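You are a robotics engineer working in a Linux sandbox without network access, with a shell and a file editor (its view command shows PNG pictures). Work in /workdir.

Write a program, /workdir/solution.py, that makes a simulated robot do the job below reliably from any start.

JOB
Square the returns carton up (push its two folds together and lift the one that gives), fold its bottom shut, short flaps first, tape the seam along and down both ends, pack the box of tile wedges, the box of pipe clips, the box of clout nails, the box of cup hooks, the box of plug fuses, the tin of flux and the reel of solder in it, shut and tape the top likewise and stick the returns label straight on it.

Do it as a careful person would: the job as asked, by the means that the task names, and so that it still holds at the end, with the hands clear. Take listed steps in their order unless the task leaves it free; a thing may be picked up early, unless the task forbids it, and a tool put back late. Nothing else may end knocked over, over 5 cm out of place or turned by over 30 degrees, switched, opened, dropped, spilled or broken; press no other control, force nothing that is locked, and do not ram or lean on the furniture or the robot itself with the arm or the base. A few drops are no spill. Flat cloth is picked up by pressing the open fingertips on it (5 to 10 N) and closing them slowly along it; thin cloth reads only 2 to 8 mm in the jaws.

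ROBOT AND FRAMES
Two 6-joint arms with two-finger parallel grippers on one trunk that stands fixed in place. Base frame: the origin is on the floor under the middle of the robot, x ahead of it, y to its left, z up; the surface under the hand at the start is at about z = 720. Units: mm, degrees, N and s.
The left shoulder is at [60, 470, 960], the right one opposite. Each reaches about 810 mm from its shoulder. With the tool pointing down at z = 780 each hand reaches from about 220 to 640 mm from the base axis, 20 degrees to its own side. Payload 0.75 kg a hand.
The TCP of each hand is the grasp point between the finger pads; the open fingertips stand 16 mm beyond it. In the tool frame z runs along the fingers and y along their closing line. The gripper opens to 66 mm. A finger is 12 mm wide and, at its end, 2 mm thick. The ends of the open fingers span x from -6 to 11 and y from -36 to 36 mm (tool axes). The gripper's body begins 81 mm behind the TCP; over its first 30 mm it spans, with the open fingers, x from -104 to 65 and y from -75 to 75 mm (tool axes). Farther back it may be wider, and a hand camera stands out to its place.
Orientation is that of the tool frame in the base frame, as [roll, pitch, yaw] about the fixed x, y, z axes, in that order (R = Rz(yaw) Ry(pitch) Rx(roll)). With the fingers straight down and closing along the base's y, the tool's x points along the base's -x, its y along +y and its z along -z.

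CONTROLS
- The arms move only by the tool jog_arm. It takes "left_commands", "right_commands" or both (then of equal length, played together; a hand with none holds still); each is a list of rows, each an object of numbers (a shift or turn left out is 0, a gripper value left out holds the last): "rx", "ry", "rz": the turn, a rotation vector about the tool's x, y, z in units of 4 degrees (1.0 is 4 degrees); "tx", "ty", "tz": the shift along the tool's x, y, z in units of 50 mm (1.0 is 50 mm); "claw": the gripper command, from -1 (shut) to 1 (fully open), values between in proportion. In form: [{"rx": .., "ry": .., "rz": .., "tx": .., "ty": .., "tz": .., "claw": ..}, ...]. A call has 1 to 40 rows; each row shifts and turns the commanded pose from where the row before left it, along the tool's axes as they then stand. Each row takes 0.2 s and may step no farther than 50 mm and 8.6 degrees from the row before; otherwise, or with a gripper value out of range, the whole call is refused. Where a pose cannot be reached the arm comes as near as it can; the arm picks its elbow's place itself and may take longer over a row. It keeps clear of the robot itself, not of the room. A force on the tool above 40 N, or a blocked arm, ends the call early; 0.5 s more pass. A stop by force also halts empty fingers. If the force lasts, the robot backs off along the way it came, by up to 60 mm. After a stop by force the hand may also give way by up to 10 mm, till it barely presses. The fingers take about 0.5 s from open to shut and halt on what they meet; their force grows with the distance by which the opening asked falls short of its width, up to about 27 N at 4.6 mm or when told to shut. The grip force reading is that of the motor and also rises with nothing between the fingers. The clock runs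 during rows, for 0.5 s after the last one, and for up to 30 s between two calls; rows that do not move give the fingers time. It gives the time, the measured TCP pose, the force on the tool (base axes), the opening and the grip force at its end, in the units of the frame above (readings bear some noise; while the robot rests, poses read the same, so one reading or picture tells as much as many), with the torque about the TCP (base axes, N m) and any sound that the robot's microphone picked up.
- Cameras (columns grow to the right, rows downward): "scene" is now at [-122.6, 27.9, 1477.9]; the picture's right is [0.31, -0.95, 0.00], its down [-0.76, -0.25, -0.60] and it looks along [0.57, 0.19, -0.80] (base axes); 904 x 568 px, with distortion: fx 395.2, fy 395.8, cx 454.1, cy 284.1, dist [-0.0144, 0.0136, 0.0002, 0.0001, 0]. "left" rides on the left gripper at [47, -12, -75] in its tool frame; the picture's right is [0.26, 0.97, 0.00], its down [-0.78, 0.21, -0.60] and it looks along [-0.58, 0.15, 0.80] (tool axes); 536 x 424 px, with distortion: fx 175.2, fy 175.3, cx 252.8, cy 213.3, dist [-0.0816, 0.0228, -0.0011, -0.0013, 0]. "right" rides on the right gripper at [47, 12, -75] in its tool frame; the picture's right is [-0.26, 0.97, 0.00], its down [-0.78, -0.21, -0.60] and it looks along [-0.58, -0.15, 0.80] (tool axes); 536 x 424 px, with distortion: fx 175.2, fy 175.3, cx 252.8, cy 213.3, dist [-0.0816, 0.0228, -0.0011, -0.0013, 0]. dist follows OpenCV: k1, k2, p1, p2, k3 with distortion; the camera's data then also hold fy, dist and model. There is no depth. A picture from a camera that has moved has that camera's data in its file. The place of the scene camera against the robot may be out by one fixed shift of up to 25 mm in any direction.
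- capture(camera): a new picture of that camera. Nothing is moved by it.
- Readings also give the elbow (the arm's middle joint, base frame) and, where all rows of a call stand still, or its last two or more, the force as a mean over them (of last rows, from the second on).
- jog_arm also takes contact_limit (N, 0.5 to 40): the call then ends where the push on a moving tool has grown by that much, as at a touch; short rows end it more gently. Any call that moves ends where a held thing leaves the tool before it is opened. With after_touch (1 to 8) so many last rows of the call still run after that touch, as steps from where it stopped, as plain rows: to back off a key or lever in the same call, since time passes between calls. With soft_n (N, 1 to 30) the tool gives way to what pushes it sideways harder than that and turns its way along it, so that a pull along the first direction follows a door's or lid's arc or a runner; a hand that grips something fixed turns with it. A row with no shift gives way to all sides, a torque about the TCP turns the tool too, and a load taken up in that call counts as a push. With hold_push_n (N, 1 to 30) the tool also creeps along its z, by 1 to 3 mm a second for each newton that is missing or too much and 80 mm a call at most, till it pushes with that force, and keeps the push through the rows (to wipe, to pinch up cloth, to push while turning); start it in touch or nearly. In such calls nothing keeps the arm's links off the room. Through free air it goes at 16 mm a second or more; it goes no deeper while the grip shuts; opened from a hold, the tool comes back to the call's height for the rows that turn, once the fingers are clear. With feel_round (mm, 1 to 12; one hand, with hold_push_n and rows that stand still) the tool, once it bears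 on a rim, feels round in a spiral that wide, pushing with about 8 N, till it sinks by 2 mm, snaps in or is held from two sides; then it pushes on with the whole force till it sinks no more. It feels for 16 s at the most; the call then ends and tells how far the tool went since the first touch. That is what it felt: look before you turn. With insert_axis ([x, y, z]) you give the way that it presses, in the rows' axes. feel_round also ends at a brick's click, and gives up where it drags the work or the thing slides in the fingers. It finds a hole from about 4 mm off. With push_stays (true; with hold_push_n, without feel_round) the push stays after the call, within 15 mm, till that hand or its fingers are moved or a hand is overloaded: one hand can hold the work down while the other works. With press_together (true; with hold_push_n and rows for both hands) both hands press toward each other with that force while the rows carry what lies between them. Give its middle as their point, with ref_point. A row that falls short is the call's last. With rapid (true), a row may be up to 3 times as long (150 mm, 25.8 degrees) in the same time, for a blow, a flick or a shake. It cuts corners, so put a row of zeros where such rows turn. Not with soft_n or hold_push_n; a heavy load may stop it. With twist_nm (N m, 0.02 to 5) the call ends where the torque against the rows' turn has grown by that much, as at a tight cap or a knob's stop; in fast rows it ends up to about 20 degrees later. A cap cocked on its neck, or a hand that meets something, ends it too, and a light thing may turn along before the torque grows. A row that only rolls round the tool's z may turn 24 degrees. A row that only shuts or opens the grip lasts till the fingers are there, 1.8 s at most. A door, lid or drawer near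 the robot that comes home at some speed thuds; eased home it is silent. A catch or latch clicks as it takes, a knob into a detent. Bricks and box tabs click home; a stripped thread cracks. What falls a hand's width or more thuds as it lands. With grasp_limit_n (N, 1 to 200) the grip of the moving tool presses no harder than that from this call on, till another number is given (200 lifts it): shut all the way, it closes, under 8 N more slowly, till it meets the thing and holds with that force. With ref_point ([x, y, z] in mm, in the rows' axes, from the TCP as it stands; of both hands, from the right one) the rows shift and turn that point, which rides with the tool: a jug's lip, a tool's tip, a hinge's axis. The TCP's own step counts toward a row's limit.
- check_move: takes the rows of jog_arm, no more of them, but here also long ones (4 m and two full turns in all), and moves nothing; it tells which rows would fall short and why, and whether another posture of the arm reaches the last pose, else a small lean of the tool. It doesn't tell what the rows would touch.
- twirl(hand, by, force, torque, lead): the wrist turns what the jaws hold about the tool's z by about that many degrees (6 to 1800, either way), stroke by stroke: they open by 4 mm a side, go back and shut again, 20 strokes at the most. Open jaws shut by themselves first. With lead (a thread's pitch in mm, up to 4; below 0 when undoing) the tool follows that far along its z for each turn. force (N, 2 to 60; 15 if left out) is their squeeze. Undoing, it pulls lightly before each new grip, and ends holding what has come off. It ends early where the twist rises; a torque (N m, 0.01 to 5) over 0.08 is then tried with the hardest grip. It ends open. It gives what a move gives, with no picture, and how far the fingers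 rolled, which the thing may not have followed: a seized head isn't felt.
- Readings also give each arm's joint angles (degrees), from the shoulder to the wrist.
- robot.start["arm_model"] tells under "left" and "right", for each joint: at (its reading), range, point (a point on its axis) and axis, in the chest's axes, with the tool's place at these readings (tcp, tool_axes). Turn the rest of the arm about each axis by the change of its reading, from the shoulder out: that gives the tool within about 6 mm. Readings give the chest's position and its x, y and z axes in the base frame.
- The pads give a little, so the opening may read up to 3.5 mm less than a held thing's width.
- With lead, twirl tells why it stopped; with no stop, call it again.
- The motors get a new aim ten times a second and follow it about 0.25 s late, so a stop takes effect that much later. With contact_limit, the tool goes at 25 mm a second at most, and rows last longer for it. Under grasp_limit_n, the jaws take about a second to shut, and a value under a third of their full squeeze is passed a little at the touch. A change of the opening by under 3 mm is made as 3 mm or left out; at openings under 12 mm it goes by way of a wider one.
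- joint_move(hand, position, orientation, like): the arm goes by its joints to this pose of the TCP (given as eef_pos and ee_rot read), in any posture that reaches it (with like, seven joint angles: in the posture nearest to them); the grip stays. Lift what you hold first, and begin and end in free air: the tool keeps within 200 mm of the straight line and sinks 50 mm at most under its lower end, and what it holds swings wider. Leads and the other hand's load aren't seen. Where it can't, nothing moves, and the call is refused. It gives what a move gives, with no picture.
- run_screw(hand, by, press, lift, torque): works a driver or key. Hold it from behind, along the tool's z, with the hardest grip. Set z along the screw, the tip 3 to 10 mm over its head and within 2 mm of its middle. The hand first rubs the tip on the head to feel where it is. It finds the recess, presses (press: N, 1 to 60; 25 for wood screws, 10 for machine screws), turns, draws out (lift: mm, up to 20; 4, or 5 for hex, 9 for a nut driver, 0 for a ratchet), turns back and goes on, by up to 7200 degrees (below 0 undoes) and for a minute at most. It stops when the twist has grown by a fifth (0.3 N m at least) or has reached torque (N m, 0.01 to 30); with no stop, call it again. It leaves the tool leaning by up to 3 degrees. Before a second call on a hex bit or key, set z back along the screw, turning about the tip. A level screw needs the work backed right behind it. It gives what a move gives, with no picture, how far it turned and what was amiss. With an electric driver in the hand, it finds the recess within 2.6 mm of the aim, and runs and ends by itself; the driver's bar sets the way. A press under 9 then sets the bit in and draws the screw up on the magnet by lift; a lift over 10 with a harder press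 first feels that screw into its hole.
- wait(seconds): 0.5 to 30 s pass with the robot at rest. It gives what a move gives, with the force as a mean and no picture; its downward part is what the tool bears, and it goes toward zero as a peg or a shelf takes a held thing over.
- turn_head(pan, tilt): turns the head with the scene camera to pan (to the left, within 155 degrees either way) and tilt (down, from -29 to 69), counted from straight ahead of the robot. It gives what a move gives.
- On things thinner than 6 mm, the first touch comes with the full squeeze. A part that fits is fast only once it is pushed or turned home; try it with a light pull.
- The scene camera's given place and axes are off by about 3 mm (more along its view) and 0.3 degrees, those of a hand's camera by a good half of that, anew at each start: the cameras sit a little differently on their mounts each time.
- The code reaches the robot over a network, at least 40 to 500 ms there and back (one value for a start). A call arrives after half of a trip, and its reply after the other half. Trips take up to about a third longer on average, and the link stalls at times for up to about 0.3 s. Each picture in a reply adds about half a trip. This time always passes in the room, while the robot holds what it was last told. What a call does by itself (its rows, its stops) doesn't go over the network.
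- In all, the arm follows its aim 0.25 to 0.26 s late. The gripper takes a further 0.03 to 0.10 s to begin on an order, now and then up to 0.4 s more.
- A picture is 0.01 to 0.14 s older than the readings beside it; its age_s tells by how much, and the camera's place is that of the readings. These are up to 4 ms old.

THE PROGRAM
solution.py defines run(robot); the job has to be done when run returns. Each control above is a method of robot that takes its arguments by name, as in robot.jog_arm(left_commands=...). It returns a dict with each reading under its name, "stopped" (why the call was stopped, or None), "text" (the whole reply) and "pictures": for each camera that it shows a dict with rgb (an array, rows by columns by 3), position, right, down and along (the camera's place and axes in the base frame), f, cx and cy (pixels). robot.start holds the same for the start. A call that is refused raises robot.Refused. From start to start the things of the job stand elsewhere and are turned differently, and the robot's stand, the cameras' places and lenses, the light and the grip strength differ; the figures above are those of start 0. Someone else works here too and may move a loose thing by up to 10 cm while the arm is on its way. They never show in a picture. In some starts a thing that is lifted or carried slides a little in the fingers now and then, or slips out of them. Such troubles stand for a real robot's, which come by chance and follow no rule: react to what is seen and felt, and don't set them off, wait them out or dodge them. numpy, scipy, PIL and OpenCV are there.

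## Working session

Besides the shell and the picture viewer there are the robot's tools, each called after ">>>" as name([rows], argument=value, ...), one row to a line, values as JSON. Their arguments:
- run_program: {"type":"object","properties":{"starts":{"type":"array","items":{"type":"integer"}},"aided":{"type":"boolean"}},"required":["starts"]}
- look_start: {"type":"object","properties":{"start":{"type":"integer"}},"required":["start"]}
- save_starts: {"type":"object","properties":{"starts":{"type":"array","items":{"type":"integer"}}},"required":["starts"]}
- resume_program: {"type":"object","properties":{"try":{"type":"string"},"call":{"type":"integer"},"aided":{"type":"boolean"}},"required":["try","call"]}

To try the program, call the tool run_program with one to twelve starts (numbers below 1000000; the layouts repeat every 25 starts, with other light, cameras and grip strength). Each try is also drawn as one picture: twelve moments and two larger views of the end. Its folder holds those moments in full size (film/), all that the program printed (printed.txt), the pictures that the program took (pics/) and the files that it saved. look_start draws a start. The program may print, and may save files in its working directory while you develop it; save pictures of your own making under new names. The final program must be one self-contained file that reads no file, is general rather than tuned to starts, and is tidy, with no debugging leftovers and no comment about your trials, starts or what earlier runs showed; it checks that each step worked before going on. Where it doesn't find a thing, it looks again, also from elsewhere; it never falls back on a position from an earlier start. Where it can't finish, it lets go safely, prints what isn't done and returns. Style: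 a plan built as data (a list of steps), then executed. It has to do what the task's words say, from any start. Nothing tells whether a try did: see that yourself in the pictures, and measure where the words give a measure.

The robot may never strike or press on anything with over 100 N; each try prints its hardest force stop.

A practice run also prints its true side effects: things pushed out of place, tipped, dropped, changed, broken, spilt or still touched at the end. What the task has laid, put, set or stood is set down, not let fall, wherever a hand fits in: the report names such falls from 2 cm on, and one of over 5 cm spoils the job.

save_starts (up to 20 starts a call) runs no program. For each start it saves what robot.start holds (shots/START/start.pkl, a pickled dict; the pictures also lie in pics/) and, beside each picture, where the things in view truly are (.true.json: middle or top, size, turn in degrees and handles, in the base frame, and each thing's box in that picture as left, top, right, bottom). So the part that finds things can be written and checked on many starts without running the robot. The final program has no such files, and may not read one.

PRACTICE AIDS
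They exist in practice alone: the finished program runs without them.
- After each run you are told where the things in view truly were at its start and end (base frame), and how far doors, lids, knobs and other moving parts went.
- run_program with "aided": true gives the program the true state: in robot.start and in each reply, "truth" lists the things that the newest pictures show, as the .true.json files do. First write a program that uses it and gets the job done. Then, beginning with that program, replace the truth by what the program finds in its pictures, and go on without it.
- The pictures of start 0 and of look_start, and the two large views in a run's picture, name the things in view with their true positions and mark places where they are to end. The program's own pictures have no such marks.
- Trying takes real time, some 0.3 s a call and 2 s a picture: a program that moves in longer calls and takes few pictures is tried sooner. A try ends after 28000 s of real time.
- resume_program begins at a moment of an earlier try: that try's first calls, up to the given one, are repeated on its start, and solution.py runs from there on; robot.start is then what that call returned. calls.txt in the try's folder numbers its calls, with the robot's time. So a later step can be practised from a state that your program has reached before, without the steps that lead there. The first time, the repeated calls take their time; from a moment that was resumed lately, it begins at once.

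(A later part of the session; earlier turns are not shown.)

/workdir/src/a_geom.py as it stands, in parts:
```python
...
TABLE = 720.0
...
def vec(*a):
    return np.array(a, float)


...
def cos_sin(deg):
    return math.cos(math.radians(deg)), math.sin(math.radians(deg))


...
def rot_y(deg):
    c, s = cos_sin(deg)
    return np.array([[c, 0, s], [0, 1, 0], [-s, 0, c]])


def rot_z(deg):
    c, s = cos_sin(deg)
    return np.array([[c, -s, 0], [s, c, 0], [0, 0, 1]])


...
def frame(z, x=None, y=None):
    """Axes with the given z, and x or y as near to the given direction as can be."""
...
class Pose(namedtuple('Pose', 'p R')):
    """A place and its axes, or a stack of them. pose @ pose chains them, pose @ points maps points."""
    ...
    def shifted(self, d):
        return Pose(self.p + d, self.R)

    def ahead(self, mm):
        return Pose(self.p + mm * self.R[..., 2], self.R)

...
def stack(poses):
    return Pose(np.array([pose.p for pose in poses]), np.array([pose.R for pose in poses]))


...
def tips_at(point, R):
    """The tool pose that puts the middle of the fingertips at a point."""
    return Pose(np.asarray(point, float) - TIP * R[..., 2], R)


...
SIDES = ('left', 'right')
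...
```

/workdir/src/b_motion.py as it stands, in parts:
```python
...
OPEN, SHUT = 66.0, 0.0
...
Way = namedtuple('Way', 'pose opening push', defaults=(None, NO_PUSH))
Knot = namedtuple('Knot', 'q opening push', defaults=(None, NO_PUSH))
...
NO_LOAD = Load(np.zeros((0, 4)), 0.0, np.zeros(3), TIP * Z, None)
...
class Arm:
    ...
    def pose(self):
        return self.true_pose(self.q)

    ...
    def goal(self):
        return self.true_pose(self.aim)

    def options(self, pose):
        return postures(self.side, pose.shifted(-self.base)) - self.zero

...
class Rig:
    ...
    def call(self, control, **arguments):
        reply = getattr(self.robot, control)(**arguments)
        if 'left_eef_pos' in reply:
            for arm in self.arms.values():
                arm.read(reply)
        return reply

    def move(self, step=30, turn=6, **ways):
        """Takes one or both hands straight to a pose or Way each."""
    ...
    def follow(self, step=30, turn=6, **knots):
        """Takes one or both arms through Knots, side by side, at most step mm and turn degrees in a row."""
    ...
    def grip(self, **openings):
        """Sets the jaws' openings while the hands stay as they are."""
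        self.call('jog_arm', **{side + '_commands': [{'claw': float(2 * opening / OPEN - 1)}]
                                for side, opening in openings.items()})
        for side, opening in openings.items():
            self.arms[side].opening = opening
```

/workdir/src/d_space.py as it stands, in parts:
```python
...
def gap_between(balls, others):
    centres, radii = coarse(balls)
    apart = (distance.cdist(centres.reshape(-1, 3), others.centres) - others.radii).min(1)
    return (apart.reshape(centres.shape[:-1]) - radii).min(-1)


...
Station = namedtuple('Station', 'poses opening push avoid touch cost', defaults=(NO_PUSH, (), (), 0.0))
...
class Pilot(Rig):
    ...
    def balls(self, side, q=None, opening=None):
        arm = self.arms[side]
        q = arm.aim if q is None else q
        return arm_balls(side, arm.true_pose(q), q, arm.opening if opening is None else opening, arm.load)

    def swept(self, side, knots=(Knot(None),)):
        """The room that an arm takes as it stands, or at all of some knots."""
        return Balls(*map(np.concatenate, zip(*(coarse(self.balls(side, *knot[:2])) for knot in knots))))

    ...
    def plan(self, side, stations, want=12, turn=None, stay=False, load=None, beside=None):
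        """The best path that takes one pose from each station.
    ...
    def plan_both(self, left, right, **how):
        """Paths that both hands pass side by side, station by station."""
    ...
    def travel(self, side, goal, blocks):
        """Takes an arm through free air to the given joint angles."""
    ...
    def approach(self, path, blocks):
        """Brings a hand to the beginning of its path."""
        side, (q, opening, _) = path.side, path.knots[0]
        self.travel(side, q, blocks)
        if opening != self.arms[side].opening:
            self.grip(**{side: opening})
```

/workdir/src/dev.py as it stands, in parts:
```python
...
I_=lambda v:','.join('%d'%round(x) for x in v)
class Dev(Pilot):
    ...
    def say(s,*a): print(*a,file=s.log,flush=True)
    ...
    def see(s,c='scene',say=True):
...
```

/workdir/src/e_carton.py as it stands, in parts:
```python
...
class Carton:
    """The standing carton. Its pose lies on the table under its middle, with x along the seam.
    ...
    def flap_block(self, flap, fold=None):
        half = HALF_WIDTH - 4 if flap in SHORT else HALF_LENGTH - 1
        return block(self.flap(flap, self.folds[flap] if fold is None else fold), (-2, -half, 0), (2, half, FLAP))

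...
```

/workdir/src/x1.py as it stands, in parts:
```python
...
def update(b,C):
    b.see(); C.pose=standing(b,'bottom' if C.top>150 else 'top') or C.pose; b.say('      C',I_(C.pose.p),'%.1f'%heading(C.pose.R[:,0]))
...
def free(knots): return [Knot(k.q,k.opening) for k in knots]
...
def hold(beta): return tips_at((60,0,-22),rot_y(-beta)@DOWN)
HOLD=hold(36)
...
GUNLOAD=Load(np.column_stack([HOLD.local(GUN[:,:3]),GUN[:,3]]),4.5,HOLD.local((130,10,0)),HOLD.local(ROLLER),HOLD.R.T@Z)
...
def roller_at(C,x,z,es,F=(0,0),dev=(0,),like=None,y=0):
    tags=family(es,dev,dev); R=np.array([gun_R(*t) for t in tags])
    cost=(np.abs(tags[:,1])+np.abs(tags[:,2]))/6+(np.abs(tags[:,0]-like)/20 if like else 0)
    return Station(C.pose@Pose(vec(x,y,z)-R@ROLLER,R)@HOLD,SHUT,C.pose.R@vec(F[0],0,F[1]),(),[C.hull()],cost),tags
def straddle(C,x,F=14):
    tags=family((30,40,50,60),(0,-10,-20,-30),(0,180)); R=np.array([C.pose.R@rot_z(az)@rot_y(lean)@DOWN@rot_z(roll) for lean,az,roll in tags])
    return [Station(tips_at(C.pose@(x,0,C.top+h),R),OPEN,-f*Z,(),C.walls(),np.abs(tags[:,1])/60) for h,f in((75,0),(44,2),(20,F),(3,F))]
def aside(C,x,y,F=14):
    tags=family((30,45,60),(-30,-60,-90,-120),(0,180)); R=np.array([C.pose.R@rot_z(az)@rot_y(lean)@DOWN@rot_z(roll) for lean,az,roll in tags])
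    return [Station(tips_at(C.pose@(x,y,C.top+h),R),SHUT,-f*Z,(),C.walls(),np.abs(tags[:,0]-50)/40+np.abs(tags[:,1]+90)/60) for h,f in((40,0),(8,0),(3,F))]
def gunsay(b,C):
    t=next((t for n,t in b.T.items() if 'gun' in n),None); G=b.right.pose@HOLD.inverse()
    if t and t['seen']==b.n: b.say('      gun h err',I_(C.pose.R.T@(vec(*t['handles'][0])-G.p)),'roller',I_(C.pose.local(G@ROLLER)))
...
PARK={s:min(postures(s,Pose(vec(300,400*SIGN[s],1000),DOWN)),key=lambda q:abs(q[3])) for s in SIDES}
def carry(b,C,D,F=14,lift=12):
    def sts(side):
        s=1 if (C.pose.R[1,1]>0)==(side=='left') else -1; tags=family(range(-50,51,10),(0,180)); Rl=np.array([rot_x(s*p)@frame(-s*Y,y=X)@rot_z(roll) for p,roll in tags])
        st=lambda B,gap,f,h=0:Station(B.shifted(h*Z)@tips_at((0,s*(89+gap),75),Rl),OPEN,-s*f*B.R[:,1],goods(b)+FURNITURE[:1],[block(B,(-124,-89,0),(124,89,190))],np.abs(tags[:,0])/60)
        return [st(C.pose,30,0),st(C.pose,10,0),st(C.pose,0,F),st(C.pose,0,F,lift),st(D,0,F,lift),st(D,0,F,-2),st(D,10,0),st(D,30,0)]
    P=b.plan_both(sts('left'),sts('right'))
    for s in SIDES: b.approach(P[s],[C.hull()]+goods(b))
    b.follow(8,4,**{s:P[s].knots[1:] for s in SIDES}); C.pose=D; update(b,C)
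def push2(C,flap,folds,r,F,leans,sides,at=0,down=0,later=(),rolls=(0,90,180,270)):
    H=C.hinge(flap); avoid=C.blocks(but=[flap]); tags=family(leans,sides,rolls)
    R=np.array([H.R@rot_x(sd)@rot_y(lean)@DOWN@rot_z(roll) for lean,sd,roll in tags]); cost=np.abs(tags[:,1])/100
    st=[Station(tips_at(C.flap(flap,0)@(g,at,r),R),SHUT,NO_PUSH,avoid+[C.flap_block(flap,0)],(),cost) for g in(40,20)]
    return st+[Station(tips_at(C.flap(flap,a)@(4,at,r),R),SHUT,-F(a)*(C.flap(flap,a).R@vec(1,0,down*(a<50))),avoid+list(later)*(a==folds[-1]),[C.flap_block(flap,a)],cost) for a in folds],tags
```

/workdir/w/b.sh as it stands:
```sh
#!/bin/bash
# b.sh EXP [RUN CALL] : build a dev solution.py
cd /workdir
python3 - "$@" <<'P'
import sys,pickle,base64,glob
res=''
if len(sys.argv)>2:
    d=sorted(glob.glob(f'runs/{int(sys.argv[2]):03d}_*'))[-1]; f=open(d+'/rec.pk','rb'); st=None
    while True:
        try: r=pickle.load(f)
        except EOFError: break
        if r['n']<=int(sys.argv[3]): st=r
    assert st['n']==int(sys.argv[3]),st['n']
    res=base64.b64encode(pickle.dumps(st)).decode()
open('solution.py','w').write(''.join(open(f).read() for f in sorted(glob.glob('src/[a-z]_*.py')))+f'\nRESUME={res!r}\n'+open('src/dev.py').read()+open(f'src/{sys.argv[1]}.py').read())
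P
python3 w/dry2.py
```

```bash
cd /workdir
for e in e12 e13; do echo "# $e"; cat src/$e.py; done; for e in e20 e21 e23 e26 e27; do echo "# $e"; sed -n '/^def experiment/,$p' src/$e.py; done; cat w/sites2.py w/sites3.py; cat w/s1.txt w/s2.txt
```

```text
# e12
def carton(b):
    t=b.T['returns carton']; return Pose(vec(*t['centre'][:2],TABLE),rot_z(t['yaw']+90))
def stop(K,th,F=0,gap=0,up=0,pitch=0):
    c,s=cos_sin(th); d=np.interp(th,(30,65,92),(-3,6,28)); tilt=np.interp(th,(60,92),(26,45))
    p=vec(0,120-max(d,0)*c+2+4*s*(th>30)+gap,4+d*s+up) if th>30 else vec(0,122+gap,1+up)
    return Way(tips_at(K@p,K.R@rot_x(-tilt)@rot_y(-pitch)@DOWN),SHUT,K.R@vec(0,-F,-2*(th<30 and F>0)))
def vee(K,th,Fy=0,Fz=0,gap=0,up=0,pitch=0,tau=20):
    c,s=cos_sin(th); top=11+170*s; lap=min(66*cos_sin(tau)[1],top-1)
    y=-120-170*c-3.5*s+lap*min(c/s,cos_sin(tau+5)[1]/cos_sin(tau+5)[0])*min(1,th/9)**2
    R=K.R@rot_x(tau)@rot_y(-pitch)@DOWN
    return Way(tips_at(K@(0,y-gap,top-lap+up)+33*R[:,1],R),OPEN,K.R@vec(0,Fy,-Fz))
def experiment(b):
    b.jump('left',Pose(vec(330,350,950),DOWN)); b.jump('right',Pose(vec(330,-450,950),DOWN))
    b.call('turn_head',pan=-10,tilt=50); b.grip(left=SHUT); b.see()
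    b.T.setdefault('returns carton',dict(centre=[390,-75,722],yaw=-90,seen=0))
    K=carton(b); b.move(left=stop(K,2,0,10,60),right=vee(K,2,0,0,10,60))
    b.move(step=10,left=[stop(K,2,0,8,12),stop(K,2,0,8,1)],right=[vee(K,2,0,0,8,12),vee(K,2,0,0,8,1)])
    b.move(step=5,left=[stop(K,2),stop(K,2,22)],right=[vee(K,2),vee(K,2,22,1)])
    b.move(step=4,left=[stop(K,2,22)],right=[vee(K,4,22,0,0,5),vee(K,9,22,0,0,8)]); b.see()
    f=lambda t:max(4,3/cos_sin(t)[1]); g=lambda t:np.interp(t,(10,50,80,92,110),(1,2,3,8,8))
    for ths in((12,15,20,25,30,40,50),(60,70,80,86,92)):
        b.move(step=10,turn=3,left=[stop(K,t,f(t)*(t<85)) for t in ths],right=[vee(K,t,f(t),g(t),pitch=t/6) for t in ths]); b.see()
    b.move(step=15,left=[stop(K,92,0,25,30),stop(K,92,0,120,150)]); b.see()
    b.move(left=Pose(vec(330,350,950),DOWN))
    for hold in(10,0):
        b.move(step=10,right=[vee(K,t,2,7,pitch=15) for t in(92,100,110,120,127,133)]); b.see()
        if hold: b.call('wait',seconds=hold); b.see()
        b.move(step=10,right=[vee(K,t,1,4,pitch=15) for t in(127,120,110,100,90,80)]+[vee(K,t,0,0,5,5,pitch=15) for t in(70,60)]); b.see()
# e13
def carton(b):
    t=b.T['returns carton']; return Pose(vec(*t['centre'][:2],TABLE),rot_z(t['yaw']+90))
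def stop(K,th,F=0,gap=0,up=0,pitch=0):
    c,s=cos_sin(th); d=np.interp(th,(30,65,92),(-3,6,28)); tilt=np.interp(th,(60,92),(26,45))
    p=vec(0,120-max(d,0)*c+2+4*s*(th>30)+gap,4+d*s+up) if th>30 else vec(0,122+gap,1+up)
    return Way(tips_at(K@p,K.R@rot_x(-tilt)@rot_y(-pitch)@DOWN),SHUT,K.R@vec(0,-F,-2*(th<30 and F>0)))
def vee(K,th,Fy=0,Fz=0,gap=0,up=0,pitch=0,tau=20):
    c,s=cos_sin(th); top=11+170*s; lap=min(66*cos_sin(tau)[1],top-1)
    y=-120-170*c-3.5*s+lap*min(c/s,cos_sin(tau+5)[1]/cos_sin(tau+5)[0])*min(1,th/9)**2
    R=K.R@rot_x(tau)@rot_y(-pitch)@DOWN
    return Way(tips_at(K@(0,y-gap,top-lap+up)+33*R[:,1],R),OPEN,K.R@vec(0,Fy,-Fz))

def parts(b):
    for n,t in b.T.items():
        if t['seen']==b.n and 'flap' in n: b.say('     ',n[15:],I_(t['pivot']),t['axis'],t['now'])
def experiment(b):
    K=carton(b)
    b.move(step=10,right=[vee(K,t,1,4,pitch=15) for t in(127,120,110,100,90)]+[vee(K,90,0,0,0,5,pitch=15),vee(K,90,0,0,40,25,pitch=15),vee(K,90,0,0,80,60,pitch=15)]); b.see()
    b.call('wait',seconds=5); b.see()
    K=carton(b); th=180-b.T['returns carton back wall']['now']; y=-170*cos_sin(th)[0]
    def P(x,z,p,yaw=0,dy=0): return tips_at(K@(rot_z(yaw)@vec(x,y,z)+dy*Y),K.R@rot_z(yaw)@frame(rot_y(p)@X,x=-Y))
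    b.jump('right',P(-170,260,15)); b.move(right=P(-165,180,15)); b.see('right'); b.move(step=10,right=P(-107,172,15)); b.see('right'); b.grip(right=SHUT); b.see()
    h=lambda a:244*cos_sin(a)[1]+176*cos_sin(a)[0]
    b.move(step=15,right=[P(-107+194*a/90,h(a)+12,15+a*60/90,0,-a) for a in(10,20,30,45)]); b.see(); parts(b)
    b.move(step=15,right=[P(-107+194*a/90,315,15+a*60/90,-(a-45),-a) for a in(60,75,90)]); b.see(); parts(b)
    b.move(step=15,right=[P(87,315,75,a,-90) for a in(-60,-90)]); b.see(); parts(b)
# e20
def experiment(b):
    b.seam=160
    R=lambda a:rot_z(a)@rot_y(-3.4)@rot_z(-90)@frame(-Z,x=-Y)
    b.move(step=15,right=tips_at((390,-167,1020),R(0))); b.move(step=15,right=tips_at((320,-132,1005),R(-20)))
    b.move(step=8,right=Way(tips_at((320,-132,964),R(-20)),None,vec(0,0,-2)))
    b.grip(right=30); b.move(right=tips_at((318,-140,1040),R(-20)))
    C=Carton(Pose(vec(350,-50,TABLE),rot_z(160)),189); update(b,C)
    fold(b,C,(0,180),(0,15,30,45,60,75,90,105,120,135),50,lambda a:np.interp(a,(0,15,90,135),(1,8,7,5)),range(-20,41,10),range(-40,41,10))
    C.folds.update({0:90,180:90})
    fold(b,C,(-90,90),(0,15,30,45,60,75,90),55,lambda a:np.interp(a,(0,15,90),(1,9,9)),range(-10,51,10),range(-50,51,10))
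    C.folds.update({90:53,-90:53})
    G0=Pose(vec(332,-548,749),rot_z(5)); P=G0@hold(34)
    b.travel('right',b.right.options(P.shifted(50*Z))[1],[C.hull()]); b.grip(right=50)
    hull=C.hull(); C.folds.update({90:90,-90:90}); st,tags=tape_path(C); p=b.plan('right',st,turn=11,beside=[None],load=GUNLOAD)
    b.right.load=GUNLOAD; room=b.swept('right',p.knots[:16]); b.right.load=NO_LOAD
    l=b.plan('left',straddle(C,95),beside=[None,None,None,room]); b.say(l.picks,l.room); b.approach(l,[hull]); b.follow(8,left=l.knots[1:]); update(b,C)
    b.move(step=15,right=P); b.grip(right=SHUT); b.right.load=GUNLOAD
    b.move(step=12,right=P.shifted(50*Z)); b.follow(20,3,right=[Knot(b.right.options(G0.shifted(240*Z)@HOLD)[0])])
    st,tags=tape_path(C); p=b.plan('right',st,turn=11,beside=[None])
    gaps=[gap_between(b.balls('right',k.q),b.swept('left')) for k in p.knots]; b.say(I_(gaps)); b.say(*[I_(t[i]) for t,i in zip(tags,p.picks)])
    b.approach(p,[C.hull()]); b.see(); gunsay(b,C)
    for i,j in((1,3),(3,7),(7,11),(11,16)): b.follow(5,3,right=p.knots[i:j]); b.see(); gunsay(b,C)
    b.move(left=b.left.goal); b.move(left=b.left.goal.shifted(40*Z)); b.move(left=Way(b.left.goal.shifted(10*Z+C.pose.R@vec(30,-70,0)),SHUT)); update(b,C)
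    l=b.plan('left',aside(C,-20,-68),beside=[b.swept('right',p.knots[15:])]); b.approach(l,[C.hull()]); b.follow(8,left=l.knots[1:])
    b.say(I_([gap_between(b.balls('right',k.q),b.swept('left')) for k in p.knots[16:]]))
    for i,j in((16,31),(31,35),(35,37),(37,40)): b.follow(6,3,right=p.knots[i:j]); b.see(); gunsay(b,C)
    for e in(40,50,60,70,80):
        c,s=cos_sin(e); x=124+max(12,24.5*s-11*c)
        b.move(5,3,right=Way(C.pose@Pose(vec(x,0,C.top-70)-gun_R(e)@ROLLER,gun_R(e))@HOLD,None,C.pose.R@vec(-5,0,0))); b.see(); gunsay(b,C)
# e21
def experiment(b):
    b.seam=160
    C=Carton(Pose(vec(357,-61,TABLE),rot_z(157.7)),189); C.folds.update({0:90,180:90,90:90,-90:90}); T=C.top
    def go(x,z,e,F=(0,0),see=True):
        b.tag=f'{x},{z-T},e{e}'
        b.move(5,3,right=Way(C.pose@Pose(vec(x,0,z)-gun_R(e)@ROLLER,gun_R(e))@HOLD,None,C.pose.R@vec(F[0],0,F[1])))
        if see: b.see(); gunsay(b,C)
    go(130,T+12,28,(2,-5)); go(148,T+10,26,(3,-1)); go(150,T-5,25,(2,-2)); go(140,T-15,25,(0,-2)); go(138,T-20,25,(-5,-2))
    go(138,T-45,25,(-5,-2)); go(138,T-65,25,(-5,-2))
    for e in(35,45,55,65,75):
        c,s=cos_sin(e); go(126+max(12,24.5*s-11*c),T-65,e,(-5,0))
# e23
def experiment(b):
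    b.seam=160
    C=Carton(Pose(vec(358,-61,TABLE),rot_z(157.9)),189); C.folds.update({0:90,180:90,90:90,-90:90}); T=C.top
    G0=Pose(vec(332,-548,749),rot_z(5)); P=G0@hold(36)
    p=b.plan('right',[Station(stack([P.shifted(h*Z)]),SHUT) for h in(70,30,10,0)]); b.say(p.room,I_(p.knots[0].q))
    b.approach(p,[C.hull()]); b.see(); b.follow(6,right=p.knots[1:]); b.right.load=NO_LOAD; b.move(right=P); b.see(); b.grip(right=50); b.move(10,right=P.ahead(-60)); b.see()
    b.say([t for n,t in b.T.items() if 'gun' in n])
    best=[]
    for way in(1,-1):
        try:
            sl,tags=flip_stations(C,C.pose,'left',way,obst=goods(b)); sr,_=flip_stations(C,C.pose,'right',way,obst=goods(b))
            P=b.plan_both(sl,sr,turn=26); b.say(way,[(p.cost,p.room,' '.join(I_(tags[i]) for i in p.picks)) for p in P.values()]); best.append((sum(p.cost for p in P.values()),way,P))
        except OutOfReach as e: b.say(way,e)
    P=min(best)[2]
    for s in SIDES: b.approach(P[s],[C.hull()]+goods(b))
    for i,j in((1,3),(3,6),(6,9),(9,12),(12,15),(15,18),(18,21),(21,22),(22,24)):
        b.follow(10,4,**{s:P[s].knots[i:j] for s in SIDES}); b.see()
    C.top=106; update(b,C)
# e26
def experiment(b):
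    b.seam=160
    C=Carton(Pose(vec(368,-63,TABLE),rot_z(157.6)),105)
    for s in SIDES: b.move(**{s:b.arms[s].goal.ahead(-20).shifted(100*Z)})
    transfer(b,'box of pipe clips',C,(255,205),0); b.T['box of pipe clips'].update(centre=[255,205,737],yaw=0) if b.T['box of pipe clips']['centre'][1]<150 else 0
    carry(b,C,Pose(vec(345,-25,TABLE),rot_z(160)))
    pack(b,'box of clout nails',C,-45,-55,38,8)
    pack(b,'box of tile wedges',C,-45,-55,-38,8)
    pack(b,'box of cup hooks',C,32,10,38,8)
    pack(b,'box of pipe clips',C,32,8,-38,8)
    pack(b,'box of plug fuses',C,-40,-55,32,40)
    pack(b,'tin of flux',C,0,0,32,36)
    pack(b,'reel of solder',C,0,0,-32,42)
# e27
def experiment(b):
    b.seam=160
    C=Carton(Pose(vec(344,-29,TABLE),rot_z(160.5)),105); Fs=lambda a:np.interp(a,(0,15,90,135),(1,8,6,5)); Fl=lambda r:(lambda a:np.interp(a,(0,15,90),(1,9,9))*55/r)
    A=(0,15,30,45,60,75,90)
    l,lt=push2(C,0,A+(105,120,137),50,Fs,range(-20,41,10),range(-40,41,10))
    r,rt=push2(C,180,A+(95,96,97),50,lambda a:np.interp(a,(0,15,80,97),(1,8,6,3)),range(10,61,10),range(-40,41,10),at=-35,later=[C.flap_block(-90,a) for a in range(15,91,15)])
    P=b.plan_both(l,r,turn=15); b.say([(round(p.cost,1),round(p.room)) for p in P.values()],rt[P['right'].picks[-1]])
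    for s in SIDES: b.approach(P[s],[C.hull()])
    b.follow(6,**{s:P[s].knots[1:] for s in SIDES}); b.call('wait',seconds=25); update(b,C)
    b.follow(12,left=free(P['left'].knots[::-1])); update(b,C); C.folds.update({0:90,180:90})
    l,lt=push2(C,-90,A,70,Fl(70),range(0,61,10),range(-50,51,10),at=0,down=0.6,later=[C.flap_block(90,a) for a in range(15,91,15)])
    L=b.plan('left',l,turn=15); b.say(L.cost,L.room,lt[L.picks]); b.approach(L,[C.hull()])
    for i,j in((1,4),(4,6),(6,9)): b.follow(6,left=L.knots[i:j]); update(b,C)
    C.folds[-90]=90
    b.move(right=b.right.goal); b.move(10,right=b.right.goal.shifted(25*Z)); b.move(10,right=b.right.goal.shifted(45*Z+C.pose.R@vec(-10,15,0)))
    r,rt=push2(C,90,A,60,Fl(60),range(0,61,10),range(-50,51,10),at=0,down=0.3)
    R=b.plan('right',r,turn=15); b.say(R.cost,R.room,rt[R.picks]); b.approach(R,[C.hull()]); b.follow(6,right=R.knots[1:]); update(b,C)
    b.call('wait',seconds=25); b.follow(12,left=free(L.knots[::-1]),right=free(R.knots[::-1])); update(b,C)
exec(open('/workdir/w/lib.py').read()); exec(open('/workdir/src/x1.py').read())
r=_R(); r.start=pickle.load(open('/workdir/shots/7/start.pkl','rb')); b=Pilot(r)
def tape_path(C):
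    T=C.top; D=(-8,-4,0,4,8); up=range(80,96,5); dn=(22,26,30,34,38); st=[]
    st+=[roller_at(C,-136-g,T-62,up,(F,0),like=88) for g,F in((25,0),(0,6))]
    st+=[roller_at(C,-136,T-h,up,(6,0),like=85) for h in(30,5)]
    st+=[roller_at(C,-124-12*cos_sin(a)[0],T+12*cos_sin(a)[1],range(70,91,5),(3*cos_sin(a)[0],-3*cos_sin(a)[1]),like=80) for a in(0,90)]
    st+=[roller_at(C,x,T+12,range(22,86,4),(0,-7),D) for x in range(-114,115,12)]
    st+=[roller_at(C,142,T+12,dn,like=30)]
    st+=[roller_at(C,136,T-h,dn,(-5,0),like=30) for h in(10,40,64)]+[roller_at(C,136+g,T-64,(e,),(-5,0)) for e,g in((42,0),(50,0),(58,3),(58,30))]
    return st
if __name__=='__main__':
  for top,seam,x,y in((189,160,357,-61),(189,150,395,-10),(105,150,395,-10),(105,140,400,-10)):
    C=Carton(Pose(vec(x,y,TABLE),rot_z(seam)),top); C.folds=dict.fromkeys(C.folds,90); st=tape_path(C); print(top,seam,x,y)
    for i in(0,5,8,12,18,25,26,29,32):
        s,t=st[i]; k=np.flatnonzero((t[:,1]==0)&(t[:,2]==0)); q=b.right.options(Pose(s.poses.p[k],s.poses.R[k]))[0]
        print('  ',i,' '.join('e%d:%d,%d,%d'%(t[k][j,0],*np.nan_to_num(q[j,3:])) for j in sorted({0,len(k)//3,2*len(k)//3,len(k)-1})))
exec(open('/workdir/w/sites2.py').read().split("if __name__")[0])
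def t(f):
    try:
        p=f(); p=list(p.values()) if isinstance(p,dict) else [p]
        return '%3.1f/%2d'%(max(q.cost for q in p),min(q.room for q in p))
    except OutOfReach: return '  --  '
top=int(sys.argv[1])
for seam in map(int,sys.argv[2:]):
  print('seam',seam,'top',top)
  for x in((340,380,420,460) if top>150 else (390,420,450)):
    o=[]
    for y in((-170,-130,-90,-50) if top>150 else (-110,-70,-30)):
        C=Carton(Pose(vec(x,y,TABLE),rot_z(seam)),top); A=(0,30,60,90); F=lambda a:0; s=''
        s+=t(lambda:b.plan_both(push2(C,0,A+(120,137),50,F,range(-20,61,10),range(-60,61,20))[0],push2(C,180,A+((95,97) if top<150 else (120,137)),50,F,range(-20,61,10),range(-60,61,10),at=-35*(top<150),later=[C.flap_block(-90,a) for a in range(15,91,15) if top<150])[0],turn=25))
        C.folds.update({0:90,180:90})
        s+=' '+t(lambda:b.plan_both(*[push2(C,f,A,60,F,range(0,61,10),range(-50,51,25))[0] for f in(-90,90)],turn=25))
        C.folds.update({90:90,-90:90}); st=tape_path(C)
        try:
            p=b.plan('right',[a for a,_ in st],turn=11,beside=[None],load=GUNLOAD); dev=max(np.abs(tg[i,1:]).sum() for (_,tg),i in zip(st,p.picks)); jump=max(abs(u.q[3]-v.q[3]) for u,v in zip(p.knots,p.knots[1:]))
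            s+=' %3.1f/%2d d%2d j%2d'%(p.cost,min(p.room,99),dev,jump)
        except OutOfReach: s+='      --       '
        o.append(s)
    print(x,' | '.join(o),flush=True)
seam 155 top 189
340   --   0.9/ 9 0.7/ 5 d12 j33 | 0.9/ 3 0.7/ 9 0.7/ 5 d12 j29 | 0.7/ 5 0.7/ 9 0.7/ 5 d16 j34 | 0.8/ 5 0.8/ 9      --       
380   --   1.0/ 9 0.6/38 d 8 j37 | 1.1/ 3 0.8/ 9 0.6/38 d 8 j30 | 0.9/ 5 0.7/ 9 0.6/38 d12 j25 | 1.0/ 5 0.6/ 9 0.7/38 d16 j26
420   --   1.3/ 9 0.5/76 d 4 j32 |   --   1.0/ 9 0.6/76 d 8 j38 | 1.0/ 3 0.8/13 0.6/76 d 8 j38 | 1.1/ 3 0.7/ 9 0.7/76 d12 j36
460   --   1.7/ 7 0.5/99 d 4 j13 |   --   1.3/ 9 0.6/99 d 8 j18 | 1.3/ 3 0.9/ 9 0.6/99 d 8 j32 | 1.6/ 7 0.9/11 0.6/97 d12 j33
seam 165 top 189
340   --   0.7/ 9 0.6/ 3 d 4 j17 |   --   0.6/ 9 0.6/ 3 d 4 j35 | 0.9/ 5 0.9/ 9 0.6/ 3 d 8 j34 | 1.0/ 5 0.8/ 9 0.6/ 3 d 8 j31
380   --   0.8/ 9 0.5/31 d 0 j13 |   --   0.7/ 9 0.5/31 d 4 j14 | 1.0/ 3 0.6/ 9 0.5/31 d 4 j33 | 1.4/ 5 0.7/ 9 0.6/31 d 8 j35
420   --   1.0/ 9 0.5/69 d 0 j12 |   --   0.8/ 9 0.5/69 d 0 j11 | 1.3/ 3 0.7/ 9 0.5/69 d 4 j14 | 1.4/ 7 0.6/ 9 0.6/69 d 8 j18
460   --   1.4/ 9 0.5/99 d 0 j19 |   --   1.0/ 9 0.5/96 d 0 j16 |   --   0.8/ 9 0.6/99 d 4 j16 | 3.1/ 1 0.7/ 9 0.6/97 d 4 j16
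seam 175 top 189
340   --   0.7/ 9 0.6/ 3 d 0 j12 |   --   0.7/ 9 0.6/ 3 d 0 j10 | 1.1/ 5 0.8/ 9 0.6/ 3 d 0 j14 | 1.1/ 3 0.7/ 9 0.6/ 3 d 4 j29
380   --   0.7/ 9 0.6/29 d 0 j23 |   --   0.6/ 9 0.5/29 d 0 j17 | 1.2/ 3 0.6/ 9 0.5/29 d 0 j14 | 1.4/ 3 0.7/ 9 0.5/29 d 0 j14
420   --   0.9/ 9      --        |   --   0.7/ 9 0.6/67 d 0 j31 |   --   0.6/ 9 0.6/67 d 0 j23 |   --   0.5/ 9 0.6/67 d 0 j22
460   --   1.1/ 9      --        |   --   0.9/ 9 0.7/99 d 0 j34 |   --   0.7/ 9      --        |   --   0.6/ 9      --       
seam 145 top 105
390 0.8/ 8 0.9/ 9 0.5/16 d 4 j17 | 0.7/ 8 0.9/ 9 0.6/16 d 8 j39 | 0.7/ 5 1.0/14 0.6/16 d 8 j32
420 0.8/ 3 1.0/13 0.5/16 d 4 j22 | 0.9/ 7 0.9/ 9 0.6/16 d 8 j35 | 1.1/ 4 0.9/ 9 0.6/16 d 8 j35
450 0.9/ 3 1.2/13 0.5/16 d 4 j22 | 1.1/ 4 1.0/13 0.6/16 d 8 j25 | 1.4/ 4 0.9/ 9 0.6/16 d 8 j30
seam 155 top 105
390 0.9/ 3 0.8/ 9 0.5/14 d 0 j 8 | 1.0/ 4 0.8/ 9 0.5/14 d 4 j20 | 1.2/ 3 1.2/ 9 0.5/14 d 4 j36
420 0.9/ 3 0.9/13 0.4/16 d 0 j 4 | 1.2/ 4 0.8/ 9 0.5/16 d 4 j24 | 1.5/ 4 0.9/ 9 0.5/16 d 4 j36
450 1.1/ 3 1.0/13 0.4/16 d 0 j 5 | 1.2/ 3 1.0/ 7 0.5/16 d 4 j12 | 1.9/ 2 0.8/ 9 0.5/16 d 4 j33
seam 165 top 105
390 1.0/ 3 0.8/ 9 0.5/ 3 d 0 j 6 | 1.1/ 4 1.0/ 9 0.5/ 3 d 0 j 5 | 1.7/ 3 1.1/ 9 0.5/ 3 d 0 j13
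420 1.2/ 3 0.8/ 9 0.5/16 d 0 j 7 | 1.6/ 4 0.7/ 9 0.5/16 d 0 j 6 | 1.9/ 2 0.9/ 9 0.5/16 d 0 j 5
450   --   0.9/13 0.5/16 d 0 j 8 | 1.8/ 3 0.7/ 9 0.5/16 d 0 j 7 | 2.4/ 2 0.6/ 9 0.5/16 d 0 j 5
```

View /workdir/start0/pics/000_scene.png

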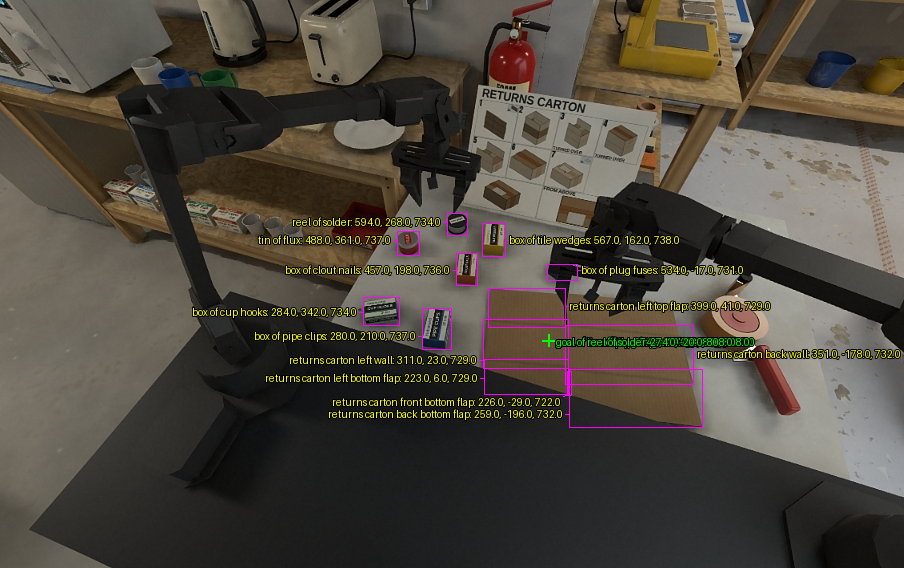

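```bash
cd /workdir; cat > /tmp/x.py <<'E'
def tape_path(C):
    T=C.top; D=(-8,-4,0,4,8); up=range(80,96,5); dn=(22,26,30,34,38); st=[]
    st+=[roller_at(C,-136-g,T-62,up,(F,0),like=88) for g,F in((25,0),(8,0),(0,6))]
    st+=[roller_at(C,-136,T-h,up,(6,0),like=85) for h in(45,30,15,5)]
    st+=[roller_at(C,-124-12*cos_sin(a)[0],T+12*cos_sin(a)[1],range(70,91,5),(3*cos_sin(a)[0],-3*cos_sin(a)[1]),like=80) for a in(0,30,60,90)]
    st+=[roller_at(C,x,T+12,range(22,86,4),(0,-7),D) for x in range(-114,115,12)]
    st+=[roller_at(C,x,T+z,dn,F,like=28) for x,z,F in((130,12,(2,-5)),(148,10,(3,-1)),(150,-5,(2,-2)),(140,-15,(0,-2)),(138,-20,(-5,-2)),(138,-45,(-5,-2)),(138,-65,(-5,-2)))]
    st+=[roller_at(C,126+max(12,24.5*cos_sin(e)[1]-11*cos_sin(e)[0])+g,T-65,(e,),(-5*(g==0),0)) for e,g in((42,0),(50,0),(58,0),(58,30))]
    return [s for s,t in st],[t for s,t in st]
def experiment(b):
    b.seam=152
    C=Carton(Pose(vec(344,-29,TABLE),rot_z(160.5)),105); Fs=lambda a:np.interp(a,(0,15,90,135),(1,8,6,5)); Fl=lambda r:(lambda a:np.interp(a,(0,15,90),(1,9,9))*55/r)
    carry(b,C,Pose(vec(410,-55,TABLE),rot_z(152)),lift=0)
    for s in SIDES: b.move(**{s:b.arms[s].goal.ahead(-20).shifted(60*Z)})
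    A=(0,15,30,45,60,75,90)
    l,lt=push2(C,0,A+(105,120,137),50,Fs,range(-20,61,10),range(-60,61,10))
    r,rt=push2(C,180,A+(95,96,97),50,lambda a:np.interp(a,(0,15,80,97),(1,8,6,3)),range(10,61,10),range(-60,61,10),at=-35,later=[C.flap_block(-90,a) for a in range(15,91,15)])
    P=b.plan_both(l,r,turn=15); b.say([(round(p.cost,1),round(p.room)) for p in P.values()],rt[P['right'].picks[-1]])
    for s in SIDES: b.approach(P[s],[C.hull()])
    b.follow(6,**{s:P[s].knots[1:] for s in SIDES}); b.call('wait',seconds=25); update(b,C)
    b.follow(12,left=free(P['left'].knots[::-1])); update(b,C); C.folds.update({0:90,180:90})
    l,lt=push2(C,-90,A,70,Fl(70),range(0,61,10),range(-50,51,10),at=0,down=0.6,later=[C.flap_block(90,a) for a in range(15,91,15)])
    L=b.plan('left',l,turn=15); b.say(L.cost,L.room,lt[L.picks[-1]]); b.approach(L,[C.hull()])
    b.follow(6,left=L.knots[1:]); update(b,C)
    C.folds[-90]=90
    b.move(right=b.right.goal); b.move(10,right=b.right.goal.shifted(25*Z)); b.move(10,right=b.right.goal.shifted(45*Z+C.pose.R@vec(-10,15,0)))
    r,rt=push2(C,90,A,60,Fl(60),range(0,61,10),range(-50,51,10),at=0,down=0.3)
    R=b.plan('right',r,turn=15); b.say(R.cost,R.room,rt[R.picks[-1]]); b.approach(R,[C.hull()]); b.follow(6,right=R.knots[1:]); update(b,C)
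    b.call('wait',seconds=25); b.follow(12,left=free(L.knots[::-1]),right=free(R.knots[::-1])); update(b,C)
    C.folds.update({90:53,-90:53})
    G0=Pose(vec(332,-548,749),rot_z(5)); P=G0@hold(34)
    b.travel('right',b.right.options(P.shifted(50*Z))[1],[C.hull()]); b.grip(right=50); b.see('right')
    hull=C.hull(); C.folds.update({90:90,-90:90}); st,tags=tape_path(C); p=b.plan('right',st,turn=11,beside=[None],load=GUNLOAD)
    b.right.load=GUNLOAD; room=b.swept('right',p.knots[:16]); b.right.load=NO_LOAD
    l=b.plan('left',straddle(C,95),beside=[None,None,None,room]); b.say(l.picks,l.room); b.approach(l,[hull]); b.follow(8,left=l.knots[1:]); update(b,C)
    b.move(step=15,right=P); b.grip(right=SHUT); b.right.load=GUNLOAD
    b.move(step=12,right=P.shifted(50*Z)); b.follow(20,3,right=[Knot(b.right.options(G0.shifted(240*Z)@HOLD)[0])])
    st,tags=tape_path(C); p=b.plan('right',st,turn=11,beside=[None])
    gaps=[gap_between(b.balls('right',k.q),b.swept('left')) for k in p.knots]; b.say(I_(gaps)); b.say(*[I_(t[i]) for t,i in zip(tags,p.picks)])
    b.approach(p,[C.hull()]); b.see(); gunsay(b,C)
    for i,j in((1,3),(3,7),(7,11),(11,16)): b.follow(5,3,right=p.knots[i:j]); b.see(); gunsay(b,C)
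    b.move(left=b.left.goal); b.move(left=b.left.goal.shifted(40*Z)); b.move(left=Way(b.left.goal.shifted(10*Z+C.pose.R@vec(30,-70,0)),SHUT)); update(b,C)
    l=b.plan('left',aside(C,-20,-68),beside=[b.swept('right',p.knots[15:])]); b.approach(l,[C.hull()]); b.follow(8,left=l.knots[1:])
    for i,j in((16,31),(31,35),(35,38),(38,41),(41,42)): b.follow(6,3,right=p.knots[i:j]); b.see(); gunsay(b,C)
    b.follow(12,left=free(l.knots[::-1])); b.travel('left',PARK['left'],[C.hull()]); update(b,C)
    P=G0@hold(36); p=b.plan('right',[Station(stack([P.shifted(h*Z)]),SHUT) for h in(70,30,10,0)])
    b.approach(p,[C.hull()]); b.follow(6,right=p.knots[1:]); b.right.load=NO_LOAD; b.move(right=P); b.grip(right=50); b.move(10,right=P.ahead(-60)); b.see()
    LB=Pose(vec(615,-395,795),rot_z(0))
    for off,R in(((-170,0,60),frame(rot_y(45)@X,y=Y)),((-120,60,120),frame(rot_z(-30)@rot_y(70)@X,y=Y))):
        for RR in (R,R@rot_z(180)):
          try:
            p=b.plan('right',[Station(stack([tips_at(LB@off,RR)]),OPEN)]); b.approach(p,[C.hull()]); b.see('right'); break
          except OutOfReach as e: b.say(e)
E
cat src/x1.py /tmp/x.py > src/e28.py; w/b.sh e28 42 267; cat w/dry/log.txt | grep -v '^[0-9]* .*F ' | head -40
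```

```text
dry ok
   [273s]
      C 410,-55,720 152.0
[(np.float64(0.6), 6), (np.float64(1.0), 5)] [20.  0. 90.]
   [282s]
      C 410,-55,720 152.0
   [284s]
      C 410,-55,720 152.0
0.44493478264740816 14.00578914598583 [ 20. -10.  90.]
   [287s]
      C 410,-55,720 152.0
0.8794574360847079 7.604677677154541 [ 30. -30.   0.]
   [293s]
      C 410,-55,720 152.0
   [296s]
      C 410,-55,720 152.0
   [299r]
[np.int64(9), np.int64(9), np.int64(9), np.int64(9)] 18.954337464948736
   [303s]
      C 410,-55,720 152.0
213,197,189,171,174,178,181,163,164,162,138,105,68,36,35,34,25,18,14,7,3,4,1,-6,-18,-29,-23,-21,-38,-43,-43,-50,-46,-52,-56,-51,-28,-19,-22,-22,-36,-23
90,0,0 90,0,0 90,0,0 85,0,0 85,0,0 85,0,0 85,0,0 80,0,0 80,0,0 80,0,0 75,0,0 66,0,4 58,-4,0 50,0,0 50,0,0 50,0,0 50,0,0 50,0,0 50,0,0 50,0,0 50,0,0 50,0,0 50,0,0 50,0,0 50,0,0 50,0,0 50,0,0 46,0,0 42,0,0 38,0,0 34,0,0 30,0,0 30,0,0 30,0,0 30,0,0 30,0,0 30,0,0 34,0,0 42,0,0 50,0,0 58,0,0 58,0,0
   [309s]
   [311s]
   [313s]
   [315s]
   [317s]
   [321s]
      C 410,-55,720 152.0
   [325s]
   [327s]
   [329s]
   [331s]
   [333s]
   [336s]
      C 410,-55,720 152.0
   [343s]
   [346r]
   [348r]
```

>>> resume_program(try="42", call=267, aided=true)

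```text
refused: try: one of 032_start7, 033_start7, 034_start7, 035_start7, 036_start7, 037_start7, 038_start7, 039_start7, 040_start7, 041_start7, 042_start7, 043_start7
```

>>> resume_program(try="042_start7", call=267, aided=true)

```text
start 7: the program ran to its end; ended at 933 s after 81 calls; force stops 0; side effects: none; picture: runs/044_start7/film.png
truly, at the start (base frame, mm): returns carton middle [390.0, -75.0, 722.0], turned -90.0 degrees; box of tile wedges middle [391.0, 173.0, 738.0], turned -16.0 degrees; returns carton inside top [345.0, -75.0, 808.0], turned -90.0 degrees; box of pipe clips middle [247.0, 144.0, 737.0], turned -10.0 degrees; box of clout nails middle [556.0, 247.0, 736.0], turned 45.0 degrees; box of cup hooks middle [244.0, 295.0, 734.0], turned -54.0 degrees; box of plug fuses middle [572.0, -89.0, 731.0], turned -177.0 degrees; tin of flux middle [621.0, 72.0, 737.0], turned -66.0 degrees; reel of solder middle [452.0, 312.0, 734.0], turned -78.0 degrees; returns label middle [615.0, -395.0, 795.0], turned -90.0 degrees; returns carton front bottom flap middle [296.0, -75.0, 722.0], turned to 0.0 degrees (shut 90.0, open 0.0); returns carton left bottom flap middle [300.0, -40.0, 729.0], turned to 0.0 degrees (shut 90.0, open 0.0); returns carton left wall middle [390.0, -40.0, 729.0], turned to 2.0 degrees (shut 90.0, open 0.0); returns carton back bottom flap middle [296.0, -245.0, 732.0], turned to 0.0 degrees (shut 90.0, open 0.0); returns carton back wall middle [390.0, -245.0, 732.0], turned to 178.0 degrees (shut 90.0, open 0.0); returns carton left top flap middle [480.0, -40.0, 729.0], turned to 0.0 degrees (shut 90.0, open 0.0)
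truly, at the end (base frame, mm): returns carton middle [444.0, 22.0, 772.0], turned -27.0 degrees; box of tile wedges middle [484.0, -56.0, 745.0], turned -27.0 degrees; returns carton inside top [404.0, -55.0, 728.0], turned -27.0 degrees; box of pipe clips middle [416.0, -21.0, 742.0], turned -26.0 degrees; box of clout nails middle [440.0, -124.0, 743.0], turned 154.0 degrees; box of cup hooks middle [377.0, -91.0, 740.0], turned -26.0 degrees; box of plug fuses middle [442.0, -113.0, 770.0], turned 157.0 degrees; tin of flux middle [388.0, -94.0, 770.0], turned -67.0 degrees; reel of solder middle [423.0, -33.0, 773.0], turned -115.0 degrees; returns label middle [615.0, -395.0, 795.0], turned -90.0 degrees; label feeder middle [641.0, -395.0, 757.0], turned -90.0 degrees; returns carton right top flap middle [475.0, -93.0, 819.0], turned to 90.0 degrees (shut 90.0, open 0.0); red tape gun middle [429.0, -528.0, 749.0], turned 2.0 degrees; returns carton right wall middle [514.0, -112.0, 772.0], turned to 88.4 degrees (shut 90.0, open 0.0); returns carton back top flap middle [388.0, -96.0, 823.0], turned to 90.1 degrees (shut 90.0, open 0.0); returns carton back wall middle [368.0, -134.0, 772.0], turned to 91.6 degrees (shut 90.0, open 0.0)
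truly, parts that move: returns carton front bottom flap turns from 90 (shut) to 0 (open) degrees: 0 at the start, 0 to 90.1 on the way, 90 at the end; returns carton left bottom flap turns from 90 (shut) to 0 (open) degrees: 0 at the start, 0 to 89.8 on the way, 89.7 at the end; returns carton left wall turns from 90 (shut) to 0 (open) degrees: 2 at the start, 2 to 88.4 on the way, 88.4 at the end; returns carton back bottom flap turns from 90 (shut) to 0 (open) degrees: 0 at the start, 0 to 90 on the way, 90 at the end; returns carton back wall turns from 90 (shut) to 0 (open) degrees: 178 at the start, 91.6 to 178 on the way, 91.6 at the end; returns carton left top flap turns from 90 (shut) to 0 (open) degrees: 0 at the start, 0 to 143.1 on the way, 90 at the end; returns carton front top flap turns from 90 (shut) to 0 (open) degrees: 0.9 at the start, 0.9 to 90.3 on the way, 90.3 at the end; returns carton back top flap turns from 90 (shut) to 0 (open) degrees: -0.1 at the start, -0.6 to 90.3 on the way, 90.1 at the end
```

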